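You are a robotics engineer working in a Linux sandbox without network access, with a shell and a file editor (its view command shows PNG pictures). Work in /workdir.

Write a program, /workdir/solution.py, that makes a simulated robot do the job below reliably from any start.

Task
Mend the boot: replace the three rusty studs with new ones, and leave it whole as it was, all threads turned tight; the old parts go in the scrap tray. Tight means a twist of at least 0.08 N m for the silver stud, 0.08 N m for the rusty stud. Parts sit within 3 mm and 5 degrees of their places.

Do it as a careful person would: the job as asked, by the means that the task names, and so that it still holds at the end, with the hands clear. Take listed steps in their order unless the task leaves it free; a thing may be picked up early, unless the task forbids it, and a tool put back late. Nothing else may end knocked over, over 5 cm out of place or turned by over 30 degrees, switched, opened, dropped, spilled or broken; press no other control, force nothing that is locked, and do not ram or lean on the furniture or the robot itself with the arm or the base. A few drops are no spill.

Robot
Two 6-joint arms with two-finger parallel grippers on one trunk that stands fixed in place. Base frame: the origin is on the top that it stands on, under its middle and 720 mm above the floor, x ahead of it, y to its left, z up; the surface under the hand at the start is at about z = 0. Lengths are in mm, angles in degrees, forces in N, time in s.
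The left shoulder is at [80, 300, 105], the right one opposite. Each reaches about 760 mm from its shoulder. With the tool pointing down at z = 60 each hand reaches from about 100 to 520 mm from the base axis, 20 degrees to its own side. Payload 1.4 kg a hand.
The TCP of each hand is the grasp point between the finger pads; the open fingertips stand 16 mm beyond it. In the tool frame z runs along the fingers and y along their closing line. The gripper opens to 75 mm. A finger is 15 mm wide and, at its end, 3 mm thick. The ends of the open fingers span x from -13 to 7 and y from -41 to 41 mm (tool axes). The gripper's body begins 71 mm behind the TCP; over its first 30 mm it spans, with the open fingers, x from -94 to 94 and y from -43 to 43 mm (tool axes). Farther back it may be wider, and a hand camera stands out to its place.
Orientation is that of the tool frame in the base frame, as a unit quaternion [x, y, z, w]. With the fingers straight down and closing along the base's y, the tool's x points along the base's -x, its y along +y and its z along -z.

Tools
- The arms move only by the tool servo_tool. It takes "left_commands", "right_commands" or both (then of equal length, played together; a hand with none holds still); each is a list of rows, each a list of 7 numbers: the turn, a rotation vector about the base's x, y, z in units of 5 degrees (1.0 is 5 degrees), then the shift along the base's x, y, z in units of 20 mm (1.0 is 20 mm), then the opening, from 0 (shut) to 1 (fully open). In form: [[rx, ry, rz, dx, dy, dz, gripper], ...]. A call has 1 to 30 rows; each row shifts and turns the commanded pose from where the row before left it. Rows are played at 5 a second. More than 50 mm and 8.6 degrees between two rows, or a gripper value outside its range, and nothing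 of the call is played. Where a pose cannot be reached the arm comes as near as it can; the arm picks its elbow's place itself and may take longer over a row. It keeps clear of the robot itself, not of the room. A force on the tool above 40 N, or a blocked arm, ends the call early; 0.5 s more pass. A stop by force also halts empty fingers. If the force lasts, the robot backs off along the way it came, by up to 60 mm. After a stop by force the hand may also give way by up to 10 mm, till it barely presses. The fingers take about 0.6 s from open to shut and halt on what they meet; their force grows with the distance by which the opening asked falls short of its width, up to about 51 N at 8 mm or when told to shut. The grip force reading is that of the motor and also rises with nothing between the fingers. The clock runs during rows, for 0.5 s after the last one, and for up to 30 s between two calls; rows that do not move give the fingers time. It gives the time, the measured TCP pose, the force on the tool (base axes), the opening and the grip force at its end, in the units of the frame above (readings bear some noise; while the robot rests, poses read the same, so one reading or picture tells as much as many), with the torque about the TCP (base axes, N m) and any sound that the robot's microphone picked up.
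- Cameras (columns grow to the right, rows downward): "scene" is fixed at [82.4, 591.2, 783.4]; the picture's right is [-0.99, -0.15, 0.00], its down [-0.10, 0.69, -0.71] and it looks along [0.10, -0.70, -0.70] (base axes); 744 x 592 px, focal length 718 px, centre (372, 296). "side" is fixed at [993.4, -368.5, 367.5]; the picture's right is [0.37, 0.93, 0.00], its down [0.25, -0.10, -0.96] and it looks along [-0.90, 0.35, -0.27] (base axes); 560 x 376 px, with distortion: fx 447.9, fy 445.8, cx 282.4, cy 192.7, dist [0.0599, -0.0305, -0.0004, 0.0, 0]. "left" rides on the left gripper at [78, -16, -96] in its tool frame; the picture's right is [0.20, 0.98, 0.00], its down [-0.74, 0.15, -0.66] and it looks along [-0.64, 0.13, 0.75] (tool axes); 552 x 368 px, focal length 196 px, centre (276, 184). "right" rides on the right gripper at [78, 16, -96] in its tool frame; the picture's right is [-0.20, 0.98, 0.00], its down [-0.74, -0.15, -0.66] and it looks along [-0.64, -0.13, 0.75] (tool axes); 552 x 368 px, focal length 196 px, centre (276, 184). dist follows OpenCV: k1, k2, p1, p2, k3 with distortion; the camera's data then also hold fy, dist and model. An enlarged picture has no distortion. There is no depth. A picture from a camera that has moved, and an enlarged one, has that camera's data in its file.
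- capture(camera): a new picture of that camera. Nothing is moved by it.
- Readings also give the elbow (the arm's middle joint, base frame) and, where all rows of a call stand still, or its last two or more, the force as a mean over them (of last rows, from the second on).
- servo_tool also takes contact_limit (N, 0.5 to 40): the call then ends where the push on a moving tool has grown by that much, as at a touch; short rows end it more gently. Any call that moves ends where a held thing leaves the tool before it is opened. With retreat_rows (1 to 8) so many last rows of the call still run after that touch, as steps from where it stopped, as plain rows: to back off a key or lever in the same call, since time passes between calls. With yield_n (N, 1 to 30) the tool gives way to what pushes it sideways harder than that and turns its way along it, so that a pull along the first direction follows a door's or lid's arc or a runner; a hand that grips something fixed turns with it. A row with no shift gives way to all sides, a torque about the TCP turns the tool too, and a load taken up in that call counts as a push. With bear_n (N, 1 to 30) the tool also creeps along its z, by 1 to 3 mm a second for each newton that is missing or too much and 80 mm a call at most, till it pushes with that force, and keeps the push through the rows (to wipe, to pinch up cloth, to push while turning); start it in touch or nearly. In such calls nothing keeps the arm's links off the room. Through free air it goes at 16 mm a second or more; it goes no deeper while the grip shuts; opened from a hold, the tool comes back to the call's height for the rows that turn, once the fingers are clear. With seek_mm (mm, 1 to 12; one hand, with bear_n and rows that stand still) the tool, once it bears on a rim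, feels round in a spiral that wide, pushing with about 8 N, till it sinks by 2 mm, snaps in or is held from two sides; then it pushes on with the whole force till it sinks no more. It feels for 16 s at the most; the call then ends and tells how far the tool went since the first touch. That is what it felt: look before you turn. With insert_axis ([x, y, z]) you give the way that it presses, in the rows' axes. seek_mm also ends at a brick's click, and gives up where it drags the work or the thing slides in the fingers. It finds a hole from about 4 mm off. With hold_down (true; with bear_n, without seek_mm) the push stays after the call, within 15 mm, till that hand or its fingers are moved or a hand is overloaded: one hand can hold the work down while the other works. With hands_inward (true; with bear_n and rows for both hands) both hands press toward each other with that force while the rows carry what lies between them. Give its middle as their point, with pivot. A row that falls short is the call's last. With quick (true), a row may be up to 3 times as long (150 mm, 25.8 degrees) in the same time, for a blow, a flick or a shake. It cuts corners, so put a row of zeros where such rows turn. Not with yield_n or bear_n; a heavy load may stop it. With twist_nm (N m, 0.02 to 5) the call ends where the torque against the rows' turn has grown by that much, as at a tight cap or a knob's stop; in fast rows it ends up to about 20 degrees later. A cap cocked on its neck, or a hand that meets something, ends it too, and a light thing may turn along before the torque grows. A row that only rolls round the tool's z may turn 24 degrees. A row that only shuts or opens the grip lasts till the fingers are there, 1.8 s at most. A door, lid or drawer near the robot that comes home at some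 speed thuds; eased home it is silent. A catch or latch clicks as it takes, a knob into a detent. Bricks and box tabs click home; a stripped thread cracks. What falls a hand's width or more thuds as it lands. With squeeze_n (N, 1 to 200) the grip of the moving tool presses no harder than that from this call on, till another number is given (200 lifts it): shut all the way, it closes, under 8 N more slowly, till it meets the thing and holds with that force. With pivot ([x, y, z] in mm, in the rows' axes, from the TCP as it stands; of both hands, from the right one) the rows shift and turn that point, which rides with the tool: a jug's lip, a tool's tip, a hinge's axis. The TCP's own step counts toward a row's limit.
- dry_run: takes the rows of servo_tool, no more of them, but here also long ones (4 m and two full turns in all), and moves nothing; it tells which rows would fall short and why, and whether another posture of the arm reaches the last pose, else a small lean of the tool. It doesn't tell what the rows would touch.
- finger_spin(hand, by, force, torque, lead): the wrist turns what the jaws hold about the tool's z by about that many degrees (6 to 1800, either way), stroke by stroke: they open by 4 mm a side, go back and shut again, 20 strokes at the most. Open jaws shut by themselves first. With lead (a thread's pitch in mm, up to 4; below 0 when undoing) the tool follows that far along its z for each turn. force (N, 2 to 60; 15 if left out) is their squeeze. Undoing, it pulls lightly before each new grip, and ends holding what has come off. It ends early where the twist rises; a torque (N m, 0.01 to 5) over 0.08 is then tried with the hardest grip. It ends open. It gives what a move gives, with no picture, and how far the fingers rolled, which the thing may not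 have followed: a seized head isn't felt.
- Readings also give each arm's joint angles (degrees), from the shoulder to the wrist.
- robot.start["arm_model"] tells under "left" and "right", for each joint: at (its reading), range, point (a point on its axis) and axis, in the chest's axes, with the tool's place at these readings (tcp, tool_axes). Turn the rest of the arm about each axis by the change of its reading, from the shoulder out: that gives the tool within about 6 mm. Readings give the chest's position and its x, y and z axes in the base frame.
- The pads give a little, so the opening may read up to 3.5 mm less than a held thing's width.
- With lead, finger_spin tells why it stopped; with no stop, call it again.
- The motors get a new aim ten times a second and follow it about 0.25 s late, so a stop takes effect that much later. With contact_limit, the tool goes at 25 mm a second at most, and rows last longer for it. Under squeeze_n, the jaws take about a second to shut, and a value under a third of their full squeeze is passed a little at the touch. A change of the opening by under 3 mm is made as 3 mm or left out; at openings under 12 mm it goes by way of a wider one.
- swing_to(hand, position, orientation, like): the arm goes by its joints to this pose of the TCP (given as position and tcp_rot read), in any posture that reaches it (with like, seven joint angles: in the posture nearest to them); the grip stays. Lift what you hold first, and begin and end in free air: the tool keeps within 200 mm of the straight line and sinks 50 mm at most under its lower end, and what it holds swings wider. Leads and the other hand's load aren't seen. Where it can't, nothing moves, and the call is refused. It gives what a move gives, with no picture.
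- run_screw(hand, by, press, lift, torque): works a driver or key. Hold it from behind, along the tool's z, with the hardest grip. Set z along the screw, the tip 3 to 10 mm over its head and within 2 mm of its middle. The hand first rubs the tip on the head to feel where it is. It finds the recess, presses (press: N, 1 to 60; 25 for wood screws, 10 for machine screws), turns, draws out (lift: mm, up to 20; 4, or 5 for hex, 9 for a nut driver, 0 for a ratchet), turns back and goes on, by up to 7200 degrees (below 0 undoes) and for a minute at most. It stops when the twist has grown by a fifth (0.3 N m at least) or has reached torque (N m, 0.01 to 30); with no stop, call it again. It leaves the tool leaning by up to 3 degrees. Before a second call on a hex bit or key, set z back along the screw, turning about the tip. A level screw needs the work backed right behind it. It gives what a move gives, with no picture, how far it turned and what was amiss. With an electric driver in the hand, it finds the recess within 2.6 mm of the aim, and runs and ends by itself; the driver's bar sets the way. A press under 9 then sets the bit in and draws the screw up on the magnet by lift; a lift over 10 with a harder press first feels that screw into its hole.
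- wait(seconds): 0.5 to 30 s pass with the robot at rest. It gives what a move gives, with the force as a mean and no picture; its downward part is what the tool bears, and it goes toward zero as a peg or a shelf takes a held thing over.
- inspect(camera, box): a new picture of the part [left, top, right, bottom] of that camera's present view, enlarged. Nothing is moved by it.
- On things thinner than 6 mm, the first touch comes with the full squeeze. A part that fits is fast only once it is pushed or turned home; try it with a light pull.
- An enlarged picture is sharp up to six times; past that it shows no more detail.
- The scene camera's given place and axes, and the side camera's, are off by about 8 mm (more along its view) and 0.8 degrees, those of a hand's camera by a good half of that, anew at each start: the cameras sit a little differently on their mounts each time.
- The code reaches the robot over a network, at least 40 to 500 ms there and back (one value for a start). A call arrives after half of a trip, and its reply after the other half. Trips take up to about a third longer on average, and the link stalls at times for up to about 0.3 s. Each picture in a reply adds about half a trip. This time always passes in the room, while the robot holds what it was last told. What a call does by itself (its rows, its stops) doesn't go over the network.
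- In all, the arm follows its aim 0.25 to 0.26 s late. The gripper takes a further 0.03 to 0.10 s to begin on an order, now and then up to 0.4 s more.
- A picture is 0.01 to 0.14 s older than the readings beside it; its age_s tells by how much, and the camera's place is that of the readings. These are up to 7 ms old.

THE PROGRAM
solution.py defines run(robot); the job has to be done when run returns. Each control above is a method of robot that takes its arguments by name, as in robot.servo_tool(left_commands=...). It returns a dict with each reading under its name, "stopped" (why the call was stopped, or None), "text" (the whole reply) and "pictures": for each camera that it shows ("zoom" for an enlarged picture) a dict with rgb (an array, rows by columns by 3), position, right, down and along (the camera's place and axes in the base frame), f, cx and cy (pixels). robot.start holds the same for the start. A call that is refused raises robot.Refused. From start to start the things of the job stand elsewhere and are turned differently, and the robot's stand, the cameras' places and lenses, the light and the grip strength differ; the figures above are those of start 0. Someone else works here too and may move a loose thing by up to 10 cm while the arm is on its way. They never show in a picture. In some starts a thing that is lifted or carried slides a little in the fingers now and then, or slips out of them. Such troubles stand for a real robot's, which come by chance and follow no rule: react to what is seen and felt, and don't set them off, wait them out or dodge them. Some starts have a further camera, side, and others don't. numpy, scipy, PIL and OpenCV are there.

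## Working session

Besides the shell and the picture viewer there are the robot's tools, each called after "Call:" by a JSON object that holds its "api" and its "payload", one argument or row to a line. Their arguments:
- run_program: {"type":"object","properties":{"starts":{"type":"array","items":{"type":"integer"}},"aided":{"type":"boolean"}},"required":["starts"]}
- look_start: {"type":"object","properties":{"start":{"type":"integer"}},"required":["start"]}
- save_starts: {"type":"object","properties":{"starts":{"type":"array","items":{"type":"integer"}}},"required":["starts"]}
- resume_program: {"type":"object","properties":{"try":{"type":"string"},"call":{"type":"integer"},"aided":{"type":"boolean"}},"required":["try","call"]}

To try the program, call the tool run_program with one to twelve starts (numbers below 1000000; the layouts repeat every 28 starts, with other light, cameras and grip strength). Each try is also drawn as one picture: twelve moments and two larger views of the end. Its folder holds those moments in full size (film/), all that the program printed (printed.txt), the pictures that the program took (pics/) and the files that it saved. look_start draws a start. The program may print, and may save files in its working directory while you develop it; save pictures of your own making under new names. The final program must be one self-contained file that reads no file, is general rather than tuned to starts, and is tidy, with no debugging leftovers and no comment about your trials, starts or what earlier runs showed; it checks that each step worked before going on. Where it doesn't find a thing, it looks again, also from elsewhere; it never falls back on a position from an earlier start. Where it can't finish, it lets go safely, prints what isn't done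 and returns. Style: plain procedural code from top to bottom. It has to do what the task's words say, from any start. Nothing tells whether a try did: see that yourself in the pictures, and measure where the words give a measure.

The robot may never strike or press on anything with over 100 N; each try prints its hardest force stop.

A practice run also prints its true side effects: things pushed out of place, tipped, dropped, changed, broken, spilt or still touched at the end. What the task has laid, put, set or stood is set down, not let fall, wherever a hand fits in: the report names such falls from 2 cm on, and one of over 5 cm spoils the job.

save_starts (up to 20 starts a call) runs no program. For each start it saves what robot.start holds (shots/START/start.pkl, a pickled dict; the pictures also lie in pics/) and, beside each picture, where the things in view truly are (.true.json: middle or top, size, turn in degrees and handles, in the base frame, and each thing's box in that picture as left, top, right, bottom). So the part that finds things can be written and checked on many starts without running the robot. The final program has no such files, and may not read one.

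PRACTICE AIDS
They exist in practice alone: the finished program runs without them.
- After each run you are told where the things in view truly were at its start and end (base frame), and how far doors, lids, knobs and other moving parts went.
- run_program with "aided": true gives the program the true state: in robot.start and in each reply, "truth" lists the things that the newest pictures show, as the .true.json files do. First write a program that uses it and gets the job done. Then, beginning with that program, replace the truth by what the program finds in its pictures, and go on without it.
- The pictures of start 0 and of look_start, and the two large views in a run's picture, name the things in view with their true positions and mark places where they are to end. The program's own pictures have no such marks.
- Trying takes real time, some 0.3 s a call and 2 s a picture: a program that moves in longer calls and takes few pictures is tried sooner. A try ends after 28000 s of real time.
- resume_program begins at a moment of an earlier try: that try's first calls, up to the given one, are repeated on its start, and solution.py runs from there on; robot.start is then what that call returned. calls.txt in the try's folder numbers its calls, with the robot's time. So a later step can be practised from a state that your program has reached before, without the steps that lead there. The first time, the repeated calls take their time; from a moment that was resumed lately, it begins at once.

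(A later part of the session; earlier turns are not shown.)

```bash
cd /workdir; cat src/b_edges.py src/c_models.py
```

```text
# ---------------------------------------------------------------- fitting models to pictures
# A model is a function of the eye's place that gives the visible edges, as rows of point and tangent.


def along_line(corners, step, closed=False, trim=0.0):
    """Evenly spaced edge rows along a polyline."""
    corners = np.asarray(corners, float)
    sides = np.diff(np.vstack([corners, corners[:1]]) if closed else corners, axis=0)
    lengths = np.linalg.norm(sides, axis=1)
    keep = lengths > 1e-6
    sides, lengths, corners = sides[keep], lengths[keep], corners[:len(keep)][keep]
    marks = np.r_[0, np.cumsum(lengths)]
    count = max(1, round((marks[-1] - 2 * trim) / step))
    s = trim + (np.arange(count) + 0.5) * (marks[-1] - 2 * trim) / count
    i = np.clip(np.searchsorted(marks, s) - 1, 0, len(lengths) - 1)
    tangents = sides[i] / lengths[i, None]
    return np.c_[corners[i] + tangents * (s - marks[i])[:, None], tangents]


def ring(centre, radius, count):
    a = np.arange(count) * 2 * np.pi / count
    outward = np.c_[np.cos(a), np.sin(a), np.zeros(count)]
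    return np.c_[centre + radius * outward, np.cross(UP, outward)]


def outline(profile, eye, step):
    """Silhouette of a convex turned body with the profile (radius, height)."""
    view = unit(eye - UP * profile[:, 1].mean())
    across = unit(np.cross(view, [0.013, 0.007, 1]))
    a = (np.arange(48)[:, None] + 0.5) * np.pi / 24
    normal = np.cos(a) * across + np.sin(a) * np.cross(view, across) + view * 0.8 * profile[:, 0].max() / np.linalg.norm(eye)
    radial = np.hypot(normal[:, :1], normal[:, 1:2]) + 1e-9
    k = np.argmax(radial * profile[:, 0] + normal[:, 2:] * profile[:, 1], axis=1)
    return along_line(np.c_[normal[:, :2] / radial * profile[k, :1], profile[k, 1]], step, True)


def unhidden(edges, eye, inside, depth=28.0):
    """The edges whose line of sight doesn't pass through the solid that inside tells."""
    rays = eye - edges[:, :3]
    rays /= np.linalg.norm(rays, axis=1)[:, None]
    samples = edges[:, None, :3] + np.geomspace(0.7, depth, 14)[:, None] * rays[:, None]
    return edges[~inside(samples).any(axis=1)]


def placed(edges, p, R):
    return np.c_[edges[:, :3] @ R.T + p, edges[:, 3:] @ R.T]


def project(picture, points):
    d = (np.asarray(points, float) - picture['eye']) @ picture['axes']
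    return picture['centre'] + picture['f'] * d[..., :2] / np.maximum(d[..., 2:], 1.0)


def on_level(picture, pixels, z):
    """Where the rays through these pixels meet the height z."""
    pixels = np.asarray(pixels, float)
    rays = np.concatenate([(pixels - picture['centre']) / picture['f'], np.ones(pixels.shape[:-1] + (1,))], -1) @ picture['axes'].T
    return picture['eye'] + rays * (z - picture['eye'][2]) / np.minimum(rays[..., 2:], -1e-3)


def in_view(picture, points, margin=3):
    """Which points show in the picture, clear of its border and of the hand."""
    height, width = picture['hidden'].shape
    u, v = np.moveaxis(project(picture, points), -1, 0)
    inside = (u > margin) & (u < width - margin) & (v > margin) & (v < height - margin)
    return inside & (picture['hidden'][np.clip(v, 0, height - 1).astype(int), np.clip(u, 0, width - 1).astype(int)] == 0)


def visible(picture, model, p, R):
    edges = placed(model((picture['eye'] - p) @ R), p, R)
    return edges[in_view(picture, edges[:, :3])]


def edge_normals(picture, edges):
    pixels = project(picture, edges[:, :3])
    tangents = project(picture, edges[:, :3] + 0.1 * edges[:, 3:]) - pixels
    tangents /= np.linalg.norm(tangents, axis=1)[:, None] + 1e-9
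    return pixels, np.c_[-tangents[:, 1], tangents[:, 0]]


def contrast(picture, pixels, normals, blur=0.9):
    """Contrast across edges with these normals at the pixels (edges by samples by 2)."""
    key = ('gradient', round(blur, 1))
    if key not in picture:
        smooth = cv2.GaussianBlur(np.sqrt(picture['rgb'].astype(np.float32) + 6) * 10, (0, 0), key[1])
        picture[key] = [cv2.Sobel(smooth, cv2.CV_32F, dx, 1 - dx, scale=0.125) for dx in (1, 0)]
    at = (pixels - 0.5).astype(np.float32)
    gx, gy = (cv2.remap(g, at, None, cv2.INTER_LINEAR) for g in picture[key])
    nx, ny = normals.astype(np.float32).T[:, :, None, None]
    across, along = gx * nx + gy * ny, gy * nx - gx * ny
    across, along = (np.sqrt(np.einsum('ijk,ijk->ij', g, g) / 3) for g in (across, along))
    return np.maximum(across - 0.7 * along, 0)


def match_edges(picture, edges, reach):
    """For each edge: its pixel, normal, distance to the best edge within reach and that edge's weight."""
    pixels, normals = edge_normals(picture, edges)
    s = np.arange(-reach, reach + 0.1, 0.5)
    g = contrast(picture, pixels[:, None] + s[:, None] * normals[:, None], normals)
    peak = np.zeros(g.shape, bool)
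    peak[:, 1:-1] = (g[:, 1:-1] >= g[:, :-2]) & (g[:, 1:-1] > g[:, 2:])
    merit = peak * g / (g + 2.5) * np.exp(-0.5 * (s / (0.7 * reach)) ** 2)
    k, i = np.clip(merit.argmax(axis=1), 1, len(s) - 2), np.arange(len(edges))
    a, b, c = g[i, k - 1], g[i, k], g[i, k + 1]
    distance = s[k] + 0.5 * np.clip((a - c) / (2 * (a - 2 * b + c) - 1e-6), -1, 1)
    return pixels, normals, distance, np.where(merit.max(axis=1) > 0, b ** 2 / (b ** 2 + 1), 0)


def fit(pictures, model, p, R, reaches, doubt=(30, 30, 30, 10, 10, 10), prior=None, axes=np.eye(3)):
    """Refines a model's pose. Returns it with the share of edges found and the information matrix."""
    p0, R0 = prior or (p, R)
    stiffness = np.asarray(doubt, float) ** -2
    for reach in reaches:
        rows = []
        for picture in pictures:
            edges = visible(picture, model, p, R)
            if len(edges) < 8:
                continue
            pixels, normals, distance, weight = match_edges(picture, edges, reach)
            depth = (edges[:, :3] - picture['eye']) @ picture['axes'][:, 2:]
            slope = np.c_[picture['f'] * normals, -(normals * (pixels - picture['centre'])).sum(axis=1)] @ picture['axes'].T / depth
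            rows.append(np.c_[slope @ axes, np.radians(np.cross(edges[:, :3] - p, slope)) @ axes, distance, weight])
        if not rows:
            return p, R, 0.0, np.zeros((6, 6))
        rows = np.vstack(rows)
        J, distance, weight = rows[:, :6], rows[:, 6], rows[:, 7]
        back = np.r_[(p0 - p) @ axes, rotvec(R0 @ R.T) @ axes]
        step, scale = np.zeros(6), max(0.6, 0.3 * reach)
        for _ in range(5):
            w = weight / (1 + ((distance - J @ step) / scale) ** 2) ** 2 / (2 * scale) ** 2
            information = J.T @ (J * w[:, None])
            step = np.linalg.solve(information + np.diag(stiffness), J.T @ (w * distance) + back * stiffness)
        p, R = p + axes @ step[:3], rot(axes @ step[3:]) @ R
    return p, R, float(np.mean(weight * np.exp(-0.5 * ((distance - J @ step) / 0.8) ** 2))), information


def grid(axes, spans, steps):
    ticks = [np.arange(-int(span / step), int(span / step) + 1) * step for span, step in zip(spans, steps)]
    return np.stack([t.ravel() for t in np.meshgrid(*ticks)], axis=1) @ np.asarray(axes)


def best_shift(picture, edges, shifts, blur):
    """The shift under which the edges meet most contrast, and its score."""
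    if len(edges) < 8:
        return np.zeros(3), 0.0
    normals, scores = edge_normals(picture, edges)[1], []
    for part in np.array_split(shifts, len(shifts) // 4000 + 1):
        points = edges[:, None, :3] + part
        g = contrast(picture, project(picture, points), normals, blur) * blur
        scores.append(np.where(in_view(picture, points), g / (g + 2.5), 0.1).mean(axis=0))
    scores = np.concatenate(scores)
    return shifts[scores.argmax()], float(scores.max())


def top_view(picture, middle, span, step):
    """The picture laid flat at the height of middle: the cells' places, their colours and whether they are seen."""
    x, y = np.meshgrid(*[np.arange(-span, span, step)] * 2)
    places = middle + np.dstack([x, y, 0 * x])
    rgb = cv2.GaussianBlur(picture['rgb'], (0, 0), max(0.3, 0.3 * step * picture['f'] / np.linalg.norm(picture['eye'] - middle)))
    return places, cv2.remap(rgb, (project(picture, places) - 0.5).astype(np.float32), None, cv2.INTER_LINEAR), in_view(picture, places)


def search(picture, model, middle, turns, span, step):
    """For each of the turns, the score and the place, level with middle, at which a model suits a picture best."""
    eye = picture['eye'] - middle
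    figures = []
    for R in turns:
        edges = placed(model(eye @ R), 0, R)
        edges = edges[np.abs(edges[:, 2]) * span < 4 * step * eye[2]]
        a, b = (eye[:2] + (ends - eye)[:, :2] * eye[2] / (eye[2] - ends[:, 2:])
                for ends in (edges[:, :3], edges[:, :3] + 0.1 * edges[:, 3:]))
        figures.append((np.rint(a / step).astype(int), 2 * np.arctan2(*(b - a).T)))
    half = max(np.abs(cells).max() for cells, _ in figures)
    places, colours, seen = top_view(picture, middle, span + half * step, step)
    gx, gy = (cv2.Sobel(np.sqrt(colours.astype(np.float32) + 6) * 10, cv2.CV_32F, dx, 1 - dx, scale=0.125) for dx in (1, 0))
    field = np.dstack([(gx * gx - gy * gy).mean(axis=2), (2 * gx * gy).mean(axis=2)])
    size = np.linalg.norm(field, axis=2)
    sharp = cv2.morphologyEx(np.sqrt(size), cv2.MORPH_TOPHAT, np.ones((5, 5)))
    field = cv2.GaussianBlur(field * (seen * sharp / (sharp + 1.5) / (size + 1e-6))[..., None], (0, 0), 1.0)
    found = []
    for R, (cells, angles) in zip(turns, figures):
        kernel = np.zeros((2 * half + 1, 2 * half + 1, 2), np.float32)
        np.add.at(kernel, tuple(cells.T[::-1] + half), np.c_[np.cos(angles), -np.sin(angles)] / len(cells))
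        _, score, _, (x, y) = cv2.minMaxLoc(cv2.matchTemplate(field, kernel, cv2.TM_CCORR))
        found.append((score, places[y + half, x + half], R))
    return sorted(found, key=lambda pose: -pose[0])


def locate(picture, model, middle, turns, span, step, doubt, heights=(0,), count=4):
    """Searches a picture for a model and fits it. Returns its pose and the share of all its edges that are found."""
    best = middle, turns[0], 0.0
    for height in heights:
        for _, p, R in search(picture, model, middle + UP * height, turns, span, step)[:count]:
            p, R, quality, _ = fit([picture], model, p, R, [8, 6, 4, 3, 2, 2], doubt)
            quality *= np.sqrt(in_view(picture, placed(model((picture['eye'] - p) @ R), p, R)[:, :3]).mean())
            best = max(best, (p, R, quality), key=lambda pose: pose[2])
    return best

# ---------------------------------------------------------------- shapes
# Stud axes: the origin is in the hexagon's middle, z runs to the dome and x to a corner.

HEX_RADIUS, HEX_HALF, TIP = 17 / np.sqrt(3), 4.5, 10.5
DOME = np.array([[7.95, 4.5], [6.1, 11.0], [5.8, 11.9], [4.95, 12.75], [3.6, 13.45], [1.9, 13.9], [0.0, 14.05]])
CORNERS = [spin(a) @ [HEX_RADIUS, 0, -HEX_HALF] for a in range(0, 361, 60)]
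FLATS = np.array([spin(a)[:, 0] for a in (30, 90, 150)])
HEX_EDGES = np.vstack([along_line(ends, 1.5, trim=0.6) for a, b in zip(CORNERS, CORNERS[1:])
                       for ends in ([a, b], [a + 2 * HEX_HALF * UP, b + 2 * HEX_HALF * UP], [a, a + 2 * HEX_HALF * UP])])
PROFILE = np.vstack([[[2.5, -TIP], [8.5, -HEX_HALF], [8.5, HEX_HALF]], DOME])
BALL = np.array([unit(v) for v in grid(np.eye(3), [1] * 3, [1] * 3)])

# Boot axes: the origin is in the middle of the sole's face, x runs to the toe and z up.
SOLE_HEIGHT, BOSS_RADIUS, BOSS_HEIGHT, INSERT_RADIUS = 107.0, 10.75, 7.0, 4.5
STAND_MIDDLE, STAND_HALF, STAND_HEIGHT = np.array([-23, 0]), np.array([104, 56]), 18.0      # of the plate that the boot stands on
SEATS = np.array([[x, side * y, BOSS_HEIGHT] for x, y in ((-98.2, 21.4), (24.4, 29.85), (81.2, 25.9)) for side in (-1, 1)])
WORN = 3                # how many of the seats hold rusty studs
SOLE = np.array([[-131.9, 3.0], [-127.9, 19.5], [-117.6, 30.2], [-105, 33.6], [-93, 35.4], [-60, 34.5], [-30, 34.5], [-21, 35.2],
                 [0, 39.5], [25, 45.35], [59, 46.7], [81, 43.75], [100, 37.2], [111.5, 30.3], [127.3, 14.0], [131.9, 3.0]])
SOLE_RIM = np.c_[np.vstack([SOLE * [1, -1], SOLE[::-1]]), np.zeros(2 * len(SOLE))]
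STRIPE = [[-70.2, -4.75, 1.1], [103.8, -4.75, 1.1], [103.8, 4.75, 1.1], [-70.2, 4.75, 1.1]]
BOOT_EDGES = np.vstack([along_line(SOLE_RIM, 3, True), along_line(SOLE_RIM - 5.8 * UP, 3, True), along_line(STRIPE, 2.5, True)]
                       + [ring(boss - UP * drop, BOSS_RADIUS, 30) for boss in SEATS for drop in (0, BOSS_HEIGHT)])

# Board, tray and cup: the origin is in the middle of the top face or rim.
BOARD_HEIGHT, BOARD_HALF, RACK_HEIGHT, RACK_HALF, RACK_MIDDLE = 8.0, np.array([100, 110]), 10.0, np.array([75, 16]), np.array([0, -72])
TRAY_DEPTH, TRAY_HALF = 18.0, np.array([75, 55])
CUP_HEIGHT, CUP_RADIUS, CUP_FOOT = 95.0, 38.0, 32.0


def extent(axis, direction):
    """How far a stud with this axis reaches from its middle in a direction."""
    along = np.clip(axis @ direction, -1, 1)
    return (PROFILE @ [np.sqrt(1 - along ** 2), along]).max()


def in_stud(points):
    radius, z = np.hypot(points[..., 0], points[..., 1]), points[..., 2]
    hexagon = (np.abs(points @ FLATS.T).max(axis=-1) < 8.42) & (np.abs(z) < HEX_HALF - 0.08)
    dome = (z > 0) & (radius < np.interp(z, DOME[:, 1], DOME[:, 0]) - 0.25)
    return hexagon | dome | ((z > 0.1 - TIP) & (z < 0) & (radius < 2.3))


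def stud_model(eye):
    shank = np.array([[2.5, -HEX_HALF], [2.5, -TIP]])
    return unhidden(np.vstack([HEX_EDGES, outline(DOME, eye, 1.5), outline(shank, eye, 1.2)]), eye, in_stud)


def boot_model(eye):
    """The sole with its bosses, the brass inserts of empty seats and the domes of the studs that are known to sit tight."""
    seated = SEATS[[state in ('rusty', 'silver', 'unknown') for state in STATE['seats']]]

    def inside(points):
        solid = (points[..., 2] < -0.05) & (np.abs(points[..., 1]) < np.interp(points[..., 0], *SOLE.T, left=-1, right=-1) - 0.1)
        for boss, state in zip(SEATS, STATE['seats']):
            x, y, z = np.moveaxis(points - boss, -1, 0)
            solid |= (np.hypot(x, y) < BOSS_RADIUS - 0.15 - 0.25 * np.maximum(z, 0)) & (z < (-0.05 if state == 'empty' else 15))
        return solid

    domes = [placed(outline(DOME, eye - middle, 1.5), middle, np.eye(3)) for middle in seated + HEX_HALF * UP]
    inserts = [ring(boss, INSERT_RADIUS, 16) for boss, state in zip(SEATS, STATE['seats']) if state == 'empty']
    return unhidden(np.vstack([BOOT_EDGES] + domes + inserts), eye, inside, 40)


def box_edges(eye, middle, half, top, bottom, trim=2.0):
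    """The top edges of an upright box, and its bottom edges on the sides that face the eye."""
    corners = middle + half * np.array([[-1, -1], [1, -1], [1, 1], [-1, 1], [-1, -1]])
    upper = np.vstack([along_line(np.c_[[a, b], [top, top]], 3, trim=trim) for a, b in zip(corners, corners[1:])])
    near = (np.cross(upper[:, 3:], UP) * (eye - upper[:, :3])).sum(axis=1) > 0.15 * abs(eye[2])
    return np.vstack([upper, placed(upper[near], UP * (bottom - top), np.eye(3))])


def rack_model(eye):
    holes = [ring(np.r_[RACK_MIDDLE + [x, 0], RACK_HEIGHT], 3, 12) for x in (-50, 0, 50)]
    return np.vstack([box_edges(eye, RACK_MIDDLE, RACK_HALF, RACK_HEIGHT, 0)] + holes)


def board_model(eye):
    return np.vstack([box_edges(eye, 0, BOARD_HALF, 0, -BOARD_HEIGHT), rack_model(eye)])


def tray_model(eye):
    return box_edges(eye, 0, TRAY_HALF, 0, -TRAY_DEPTH - 4, 14)


def cup_model(eye):
    return np.vstack([ring(np.zeros(3), CUP_RADIUS, 60), outline(np.array([[CUP_FOOT, -CUP_HEIGHT], [CUP_RADIUS, 0]]), eye, 4)])


def finger_edges(width):
    lines = np.array([[[6, 3.0, 15], [6, 7.7, -11]], [[6, 7.7, -11], [6, 12.2, -22]], [[6, 0.5, 16], [6, 2.6, 16]],
                      [[5, 0, 16], [-5, 0, 16]], [[-7, 0, 14.9], [-30.6, 0.8, -12]]]) + [0, width / 2, 0]
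    return np.vstack([along_line(ends * [1, side, 1], 1.0) for ends in lines for side in (-1, 1)])


def hand_solids(width):
    """Convex parts that cover the fingers and the gripper's front, in tool axes."""
    tip = [(6.5, 16.5, 3.3), (-7, 16.5, 3.3), (6.5, -11, 8.2), (-31, -11, 8.2)]
    root = [(6.5, -11, 8.2), (-31, -11, 8.2), (8, -70, 36), (-56, -40, 20), (-95, -60, 25)]
    fingers = [np.array([[x, side * (width / 2 + y), z] for x, z, thick in part for y in (0, thick)])
               for part in (tip, root) for side in (-1, 1)]
    return fingers + [np.array([[x, y, z] for x in (-95, 9) for y in (-50, 50) for z in (-66, -100)])]
```

```bash
cd /workdir; cat src/d_sight.py src/e_ways.py
```

```text
# ---------------------------------------------------------------- the hand cameras


def tints(rgb):
    """How much redder than green, and how much greener than blue, colours are."""
    red, green, blue = np.moveaxis(np.log(np.asarray(rgb, np.float32) + 8), -1, 0)
    return red - green, green - blue


def shoot(camera, box=None):
    """A whole or enlarged picture, freed of the colour cast that the camera showed at the start."""
    if box is None:
        data = call('capture', camera=camera)['pictures'][camera]
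    else:
        data = call('inspect', camera=camera, box=[int(round(side)) for side in box])['pictures']['zoom']
    red, yellow = np.clip(np.median(tints(STATE['robot'].start['pictures'][camera]['rgb']), axis=(1, 2)), -0.15, 0.15)
    return dict(rgb=np.clip(data['rgb'] * np.exp([-red, 0, yellow]) + 0.5, 0, 255).astype(np.uint8),
                f=data['f'], centre=np.array([data['cx'], data['cy']]), eye=np.array(data['position']),
                axes=np.column_stack([data['right'], data['down'], data['along']]), hidden=np.zeros(data['rgb'].shape[:2], np.uint8))


def zoom_box(hand, point, zoom):
    """The part of a hand's view that shows a point (tool axes) enlarged."""
    camera = ARM[hand]['camera']
    half = camera['size'] / 2 / zoom
    middle = np.clip(project(camera, point), half, camera['size'] - half)
    return np.r_[middle - half, middle + half]


def calibrate_camera(hand):
    """Finds the hand camera's true place on the gripper from the open fingers. Tells whether they showed clearly."""
    p, R = read_pose(hand)
    whole = STATE['robot'].start['pictures'][hand]
    camera = ARM[hand]['camera'] = dict(f=whole['f'], centre=np.array([whole['cx'], whole['cy']]), size=np.array(whole['rgb'].shape[1::-1]))
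    edges = finger_edges(reading(hand, 'grip_width'))
    picture = shoot(hand, np.r_[camera['centre'] - [90, 79], camera['centre'] + [94, 44]])
    step = max(0.5, 156 / picture['f'])
    shifts = grid(picture['axes'].T, [17, 17, 28], [step, step, 2.5])
    shift, _ = best_shift(picture, placed(edges[::2], p, R), shifts, 1.2)
    p, R, quality, _ = fit([picture], lambda eye: edges, p + shift, R, [5, 3, 2, 2], (12, 12, 12, 0.4, 0.4, 0.4), (p, R))
    camera.update(eye=(picture['eye'] - p) @ R, axes=R.T @ picture['axes'])
    return quality > 0.65


def put_camera(hand, picture):
    """Sets a hand's picture at the place where that hand is believed to be."""
    p, R = tool(hand)
    camera = ARM[hand]['camera']
    picture.update(eye=p + R @ camera['eye'], axes=R @ camera['axes'])
    return p, R


def hiding(picture, solids):
    """The picture with convex solids masked."""
    mask = np.zeros_like(picture['hidden'])
    for solid in solids:
        if ((solid - picture['eye']) @ picture['axes'][:, 2]).min() > 5:
            cv2.fillConvexPoly(mask, cv2.convexHull(np.round(project(picture, solid)).astype(np.int32)), 1)
    return dict(picture, hidden=picture['hidden'] | cv2.dilate(mask, np.ones((3, 3))))


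def look(hand, at=None, zoom=3.0):
    """A picture from a hand, whole or enlarged about the point at, with the hand itself masked."""
    p, R = tool(hand)
    picture = shoot(hand, None if at is None else zoom_box(hand, (at - p) @ R, zoom))
    put_camera(hand, picture)
    solids = hand_solids(reading(hand, 'grip_width'))
    if at is None and hand == 'right' and STATE['held']:
        solids.append(STATE['held'][0] + 17 * BALL)
    return hiding(picture, [solid @ R.T + p for solid in solids])


def is_rust(rgb):
    red, yellow = tints(rgb)
    return (red > 0.37) & (yellow > 0.2)


def is_green(rgb):
    red, yellow = tints(rgb)
    return (red < -0.18) & (yellow > 0.1)


def is_tan(rgb):
    """The colour of wood and of brass."""
    red, yellow = tints(rgb)
    return (red > 0.1) & (red < 0.4) & (yellow > 0.18)


def share_of(picture, colour, p, radius):
    """How much of what a picture shows round a point has a colour."""
    points = p + grid(picture['axes'].T[:2], [radius, radius], [radius / 4] * 2)
    pixels = project(picture, points[in_view(picture, points)]).astype(int)
    return colour(picture['rgb'][pixels[:, 1], pixels[:, 0]]).sum() / max(1, len(pixels))


def patches(picture, colour, spread):
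    found = cv2.morphologyEx(colour(cv2.blur(picture['rgb'], (3, 3))).astype(np.uint8), cv2.MORPH_OPEN, np.ones((3, 3)))
    return cv2.dilate(found, np.ones((2 * spread + 1, 2 * spread + 1)))


def showing(thing, picture):
    """The picture with everything masked that can't be part of a thing, by its colour."""
    hidden = picture['hidden'].copy()
    if thing['colour']:
        hidden |= 1 - patches(picture, thing['colour'], 9)
    if thing is BOARD:
        hidden |= patches(picture, TRAY['colour'], 4)
    return dict(picture, hidden=hidden)


# ---------------------------------------------------------------- keeping track of things and of the arms' errors

BOOT = dict(name='boot', model=boot_model, height=SOLE_HEIGHT, colour=None, slots=np.arange(24, 27))
BOARD = dict(name='board', model=board_model, height=BOARD_HEIGHT, colour=is_tan, turns=range(-32, 33, 4))
TRAY = dict(name='scrap tray', model=tray_model, height=BOARD_HEIGHT + 4 + TRAY_DEPTH, colour=is_green, turns=range(-88, 89, 4))
FIRST_SPREAD = np.diag(np.r_[([1.5] * 6 + [5] * 3 + [1] * 3) * 2, 25, 25, 2] ** 2)
LOOSELY = (15, 15, 15, 3, 3, 5)     # how far a fit may take the boot from its believed pose


def learn(hand, p, R, information):
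    """Shares the difference between the boot's believed and seen pose between it and the arm's errors (a Kalman step)."""
    arm, q = ARM[hand], joints(hand)
    moved = np.abs(q - arm['sighted at']).max()
    strayed = max(0.0, np.linalg.norm((p - BOOT['p'])[:2]) - 12)
    own, spread = np.r_[arm['slots'], BOOT['slots']], STATE['spread']
    spread[own, own] += np.r_[[0] * 6, [0.5 + 0.01 * moved] * 3, [0.25 + 0.005 * moved] * 3, [0.5 + strayed] * 2, 0.25 + strayed / 3] ** 2
    lever = np.eye(6)
    lever[:3, 3:] = np.radians(np.cross(np.eye(3), BOOT['p'] - tool(hand, q)[0])).T
    H = np.zeros((6, len(spread)))
    H[:, own] = np.c_[-lever @ np.c_[forward(hand, q)[2], np.eye(6)], np.eye(6)[:, [0, 1, 5]]]
    spread = STATE['spread'] = np.linalg.inv(np.linalg.inv(spread) + H.T @ information @ H)
    step = spread @ H.T @ information @ np.r_[p - BOOT['p'], rotvec(R @ BOOT['R'].T)]
    arm['sighted at'] = q
    for other in ARM.values():
        offsets, shift, twist = np.split(step[other['slots']], [6, 9])
        other.update(offsets=other['offsets'] + offsets, shift=other['shift'] + shift, twist=rot(twist) @ other['twist'])
    x, y, yaw = step[BOOT['slots']]
    BOOT.update(p=BOOT['p'] + [x, y, 0], R=spin(yaw) @ BOOT['R'])


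def doubt_anew(thing):
    """Makes a thing's place as uncertain as at first."""
    for slot in thing.get('slots', []):
        STATE['spread'][slot] = STATE['spread'][:, slot] = FIRST_SPREAD[slot]


def refind(picture):
    """Fits the boot to a picture, searching ever more widely round its believed pose."""
    p, R = BOOT['p'], BOOT['R']
    edges = visible(picture, boot_model, p, R)
    if len(edges) < 50:
        return p, R, 0.0, None
    fits = [fit([picture], boot_model, p, R, [8, 6, 4, 3, 2, 2], LOOSELY)]
    if fits[-1][2] < 0.6:
        shift, _ = best_shift(picture, edges[::3], grid(np.eye(3), [24, 24, 18], [2, 2, 3]), 2.5)
        fits.append(fit([picture], boot_model, p + shift, R, [12, 10, 8, 6, 4, 3, 2, 2], LOOSELY))
    if fits[-1][2] < 0.6 and picture['eye'][2] > SOLE_HEIGHT + 60:
        turns = [spin(yaw) @ R for yaw in range(-44, 45, 4)]
        p, R, _ = locate(picture, boot_model, p, turns, 130, 2.5, (20, 20, 10, 2, 2, 10), (-14, 0, 14), 2)
        if len(visible(picture, boot_model, p, R)) > 0.6 * len(edges):
            fits.append(fit([picture], boot_model, p, R, [4, 3, 2, 2], LOOSELY))
    return max(fits, key=lambda result: result[2])


def sight(hand, picture, close_up=None):
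    """Corrects the believed poses of a hand and of the boot by a picture, and perhaps an enlarged one. Tells whether the boot is in it."""
    p, R, quality, information = refind(picture)
    if quality < (0.43 if np.linalg.norm(p - BOOT['p']) < 4 else 0.48) or R[2, 2] < 0.99:
        return False
    if close_up:
        p, R, _, information = fit([picture, close_up], boot_model, p, R, [8, 5, 3, 2, 2], LOOSELY)
    for _ in range(2):
        p_old, R_old = tool(hand)
        learn(hand, p, R, information)
        p_new, R_new = put_camera(hand, picture)
        p, R = p_new + R_new @ R_old.T @ (p - p_old), R_new @ R_old.T @ R
        if np.linalg.norm(p_new - p_old) < 2:
            break
    return True


def spot(thing, picture):
    """Sets the board's or the tray's pose from a picture, if enough of it shows there."""
    picture = showing(thing, picture)
    turns = [spin(yaw) @ thing['R'] for yaw in thing['turns']]
    p, R, quality = locate(picture, thing['model'], thing['p'], turns, 140, 2.5, (20, 20, 4, 1.5, 1.5, 10), (-8, 0, 8), 2)
    if quality < (0.36 if np.linalg.norm(p - thing['p']) < 25 else 0.5):
        return False
    p = on_level(picture, project(picture, p), thing['height'] + np.clip(p[2] - thing['height'], -8, 6))
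    thing.update(p=np.r_[p[:2], thing['height']], R=spin(heading(R[:, 0])))
    return True


def spot_cups(picture):
    """Notes a cup that a picture shows near the board or near the right hand."""
    for middle in (BOARD['p'], tool('right')[0]):
        p, _, quality = locate(picture, cup_model, np.r_[middle[:2], CUP_HEIGHT], [np.eye(3)], 260, 2.5,
                               (20, 20, 6, 2, 2, 1), (-14, -7, 0, 7, 14))
        if quality > 0.55:
            STATE['cups'] = [cup for cup in STATE['cups'] if np.linalg.norm(cup - p) > 2 * CUP_RADIUS] + [p]


# ---------------------------------------------------------------- choosing poses and ways

CLEAR_HEIGHT = 155.0        # above the boot's studs and whatever stands round the work
MAST_RADIUS, FOOT_RADIUS, FOOT_HEIGHT = 32.0, 60.0, 170.0
FEET = {'left': np.array([60, 300, 0]), 'right': np.array([60, -300, 0])}
PLATE_HALF = np.array([40, 105])                    # of the plate under an arm's foot
BARE_RADIUS, CLUTTER_HEIGHT = 240.0, 50.0           # farther from the right foot, low things may lie about
MOTOR = np.vstack([ring(UP * out, 33, 10)[:, :3] for out in (45, 70, 95, 122)])
PARKED = {'left': (35, 230), 'right': (-10, 200)}   # bearing and distance from the arm's foot


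@functools.cache
def hand_points(width):
    """Points on the outside of a gripper, its camera and its wrist, in tool axes."""
    half, lines = width / 2, []
    for side in (-1, 1):
        for y in side * np.array([[half] * 4, [half + 3, half + 8, half + 20, 43]]):
            lines.append(np.c_[[6, 6, 6, -6, -31, -56, -94, -94], y[[2, 1, 0, 0, 1, 2, 2, 3]], [-40, -11, 16, 16, -11, -30, -57, -68]])
    lines += [[[x0, -y, z], [x1, -y, z], [x1, y, z], [x0, y, z], [x0, -y, z]]
              for x0, x1, y, z in ((-94, 8, 43, -68), (-94, 8, 43, -100), (65, 100, 34, -95), (65, 100, 34, -125))]
    corners = [np.array(line, float) for line in lines]
    wrist = [ring(WRIST + UP * z, 36, 12)[:, :3] for z in (-40, 0, 40)]
    return np.vstack(corners + [along_line(line, 6)[:, :3] for line in corners] + wrist)


def motor_points(hand, p, R):
    """Points on the motor that stands out from the wrist, on the side away from the arm's foot."""
    wrist = p + R @ WRIST
    outward = unit(np.cross(R[:, 2], spin(bearing(hand, wrist))[:, 1]))
    return wrist + MOTOR @ np.array([R[:, 2], np.cross(outward, R[:, 2]), outward])


def outside_box(points, thing, middle, half):
    """Level distance of points from a rectangle in a thing's axes; below zero inside."""
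    return (np.abs(((points - thing['p']) @ thing['R'])[..., :2] - middle) - half).max(axis=-1)


def outside_sole(points):
    x, y, _ = np.moveaxis((points - BOOT['p']) @ BOOT['R'], -1, 0)
    return np.maximum(np.abs(y) - np.interp(x, *SOLE.T), np.abs(x) - SOLE[-1, 0])


def seat(k, height=0.0):
    return BOOT['p'] + BOOT['R'] @ SEATS[k] + UP * height


def ground(p):
    """Height of what a stud at p lies on."""
    if p[2] > SOLE_HEIGHT / 2:
        on_boss = min(np.linalg.norm((p - seat(k))[:2]) for k in range(len(SEATS))) < BOSS_RADIUS
        return SOLE_HEIGHT + BOSS_HEIGHT * on_boss
    if outside_box(p, TRAY, 0, TRAY_HALF) < 0:
        return TRAY['p'][2] - TRAY_DEPTH
    if outside_box(p, BOARD, RACK_MIDDLE, RACK_HALF) < 4:
        return BOARD_HEIGHT + RACK_HEIGHT
    return BOARD_HEIGHT if outside_box(p, BOARD, 0, BOARD_HALF) < 4 else 0.0


def room(hand, p, R, width, floor, spare=None, studs=()):
    """The least gap between a hand at this pose and what stands round it, each gap weighed by how well it is known."""
    points, tips = np.vstack([p + hand_points(width) @ R.T, motor_points(hand, p, R)]), p + 16 * R[:, 2]
    z = points[:, 2] - 0.045 * np.maximum(np.linalg.norm(points - tips, axis=1) - 25, 0)

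    def off(x, y):
        return np.hypot(points[:, 0] - x, points[:, 1] - y)

    tall = [(off(0, 0) - MAST_RADIUS, np.inf)] + [((off(x, y) - FOOT_RADIUS) / 2, FOOT_HEIGHT) for x, y, _ in FEET.values()]
    tall += [(off(x, y) - CUP_RADIUS - 3, CUP_HEIGHT + 3) for x, y, _ in STATE['cups']]
    seats = [(off(*seat(k)[:2]) - 10, seat(k, 0 if state == 'empty' else 19)[2]) for k, state in enumerate(STATE['seats']) if k != spare]
    if floor >= SOLE_HEIGHT:
        close, low = seats, [(outside_sole(points), SOLE_HEIGHT)]
    else:
        tall += seats + [(outside_sole(points) - 8, SOLE_HEIGHT), (outside_box(points, BOOT, STAND_MIDDLE, STAND_HALF), STAND_HEIGHT)]
        board = outside_box(points, BOARD, 0, BOARD_HALF)
        known = np.max([BARE_RADIUS - off(*FEET['right'][:2]), 20 - board, 65 - off(*tips[:2])], axis=0) * 3
        close = [(known, CLUTTER_HEIGHT), (np.maximum(known, 8), CUP_HEIGHT)]
        low = [(-np.inf, 0.0), (board, BOARD_HEIGHT), (outside_box(points, BOARD, RACK_MIDDLE, RACK_HALF), BOARD_HEIGHT + RACK_HEIGHT),
               (np.abs(outside_box(points, TRAY, 0, TRAY_HALF - 2)) - 3, TRAY['p'][2]),
               ((np.abs(points - FEET['right'])[:, :2] - PLATE_HALF).max(axis=1), 6.0)]
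    low += [(off(x, y) - 12, height + 9) for x, y, height in studs]
    return min([np.maximum(beside, 2 * (z - top)).min() / 2.5 for beside, top in tall]
               + [np.maximum(beside, z - top).min() for beside, top in close]
               + [np.maximum(2 * beside, 2 * (z - top) if top > floor + 1 else 10 * (z - top + 1.5)).min() for beside, top in low])


def mistrust(p, R):
    """The cost of a pose for being like those that have led to trouble."""
    return sum(np.clip(35 - max(15, np.linalg.norm(p - p_failed)) - np.linalg.norm(rotvec(R @ R_failed.T)) / 2, 0, 20)
               for p_failed, R_failed in STATE['failed'])


def choose(hand, options, floor, spare=None, studs=(), rise=0.0):
    """The best of the options (cost, p, R, opening) by the room round the hand and its joints' leeway: p, R, opening and merit."""
    options = [(cost + mistrust(p, R), p, R, width) for cost, p, R, width in options]
    best, best_merit = None, -np.inf
    for cost, p, R, width in sorted(options, key=lambda option: option[0]):
        if 10 - cost <= best_merit:
            break
        gap = min(10.0, room(hand, p, R, width, floor, spare, studs))
        if gap > 0 and gap - cost > best_merit:
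            gap = min([gap] + [1.5 * leeway(hand, solve(hand, p + UP * height, R)) + 0.5 for height in {0, rise}])
            if gap > 0 and gap - cost > best_merit:
                best, best_merit = (p, R, width, gap - cost), gap - cost
    STATE['chosen'] = [best[:2]] if best else []
    return best


def lowest(hand, q):
    p, R = tool(hand, q)
    return p[2] + (np.array([[6, 0, 25], [-6, 0, 25], [-94, 43, -57], [-94, -43, -57], [100, 32, -95], [100, -32, -95]]) @ R[2]).min()


def raised(hand, q):
    """Joint angles that lift the hand clear of everything."""
    p, R = tool(hand, q)
    return q if lowest(hand, q) > CLEAR_HEIGHT else reaching(hand, p + UP * (CLEAR_HEIGHT - lowest(hand, q)), R, q)


def travel(hand, p, R):
    """Goes up, over everything and down again to a pose, after parking the other hand."""
    other = 'left' if hand == 'right' else 'right'
    if not ARM[other]['parked']:
        park(other)
    go_over(hand, p, R)


def go_over(hand, p, R):
    ARM[hand]['parked'] = False
    goal = reaching(hand, p, R)
    rise, above = raised(hand, joints(hand)), raised(hand, goal)
    over = between(hand, rise, above)
    for q in over:
        q[2] += max(0, CLEAR_HEIGHT - lowest(hand, q)) / min(-2.0, forward(hand, q)[2][2, 2])
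    follow(hand, line(hand, *tool(hand, rise), rate=12) + over + line(hand, *tool(hand, goal), rate=12, start=above), rate=12)
    if (np.abs(lag(hand)) > PLAY + 0.7).any():
        reset_aim(hand)
    if np.linalg.norm(tool(hand)[0] - tool(hand, goal)[0]) > 25:
        raise Trouble(f'the {hand} hand fell short of its place')


def aloft(hand, yaw, distance, turn=0):
    """A pose high above the table at this bearing and distance from an arm's foot, turned so far from looking outward."""
    return FEET[hand] + spin(yaw) @ [distance, 0, CLEAR_HEIGHT + 26], facing(yaw + turn)


def park(hand):
    go_over(hand, *aloft(hand, *PARKED[hand]))
    ARM[hand]['parked'] = True
```

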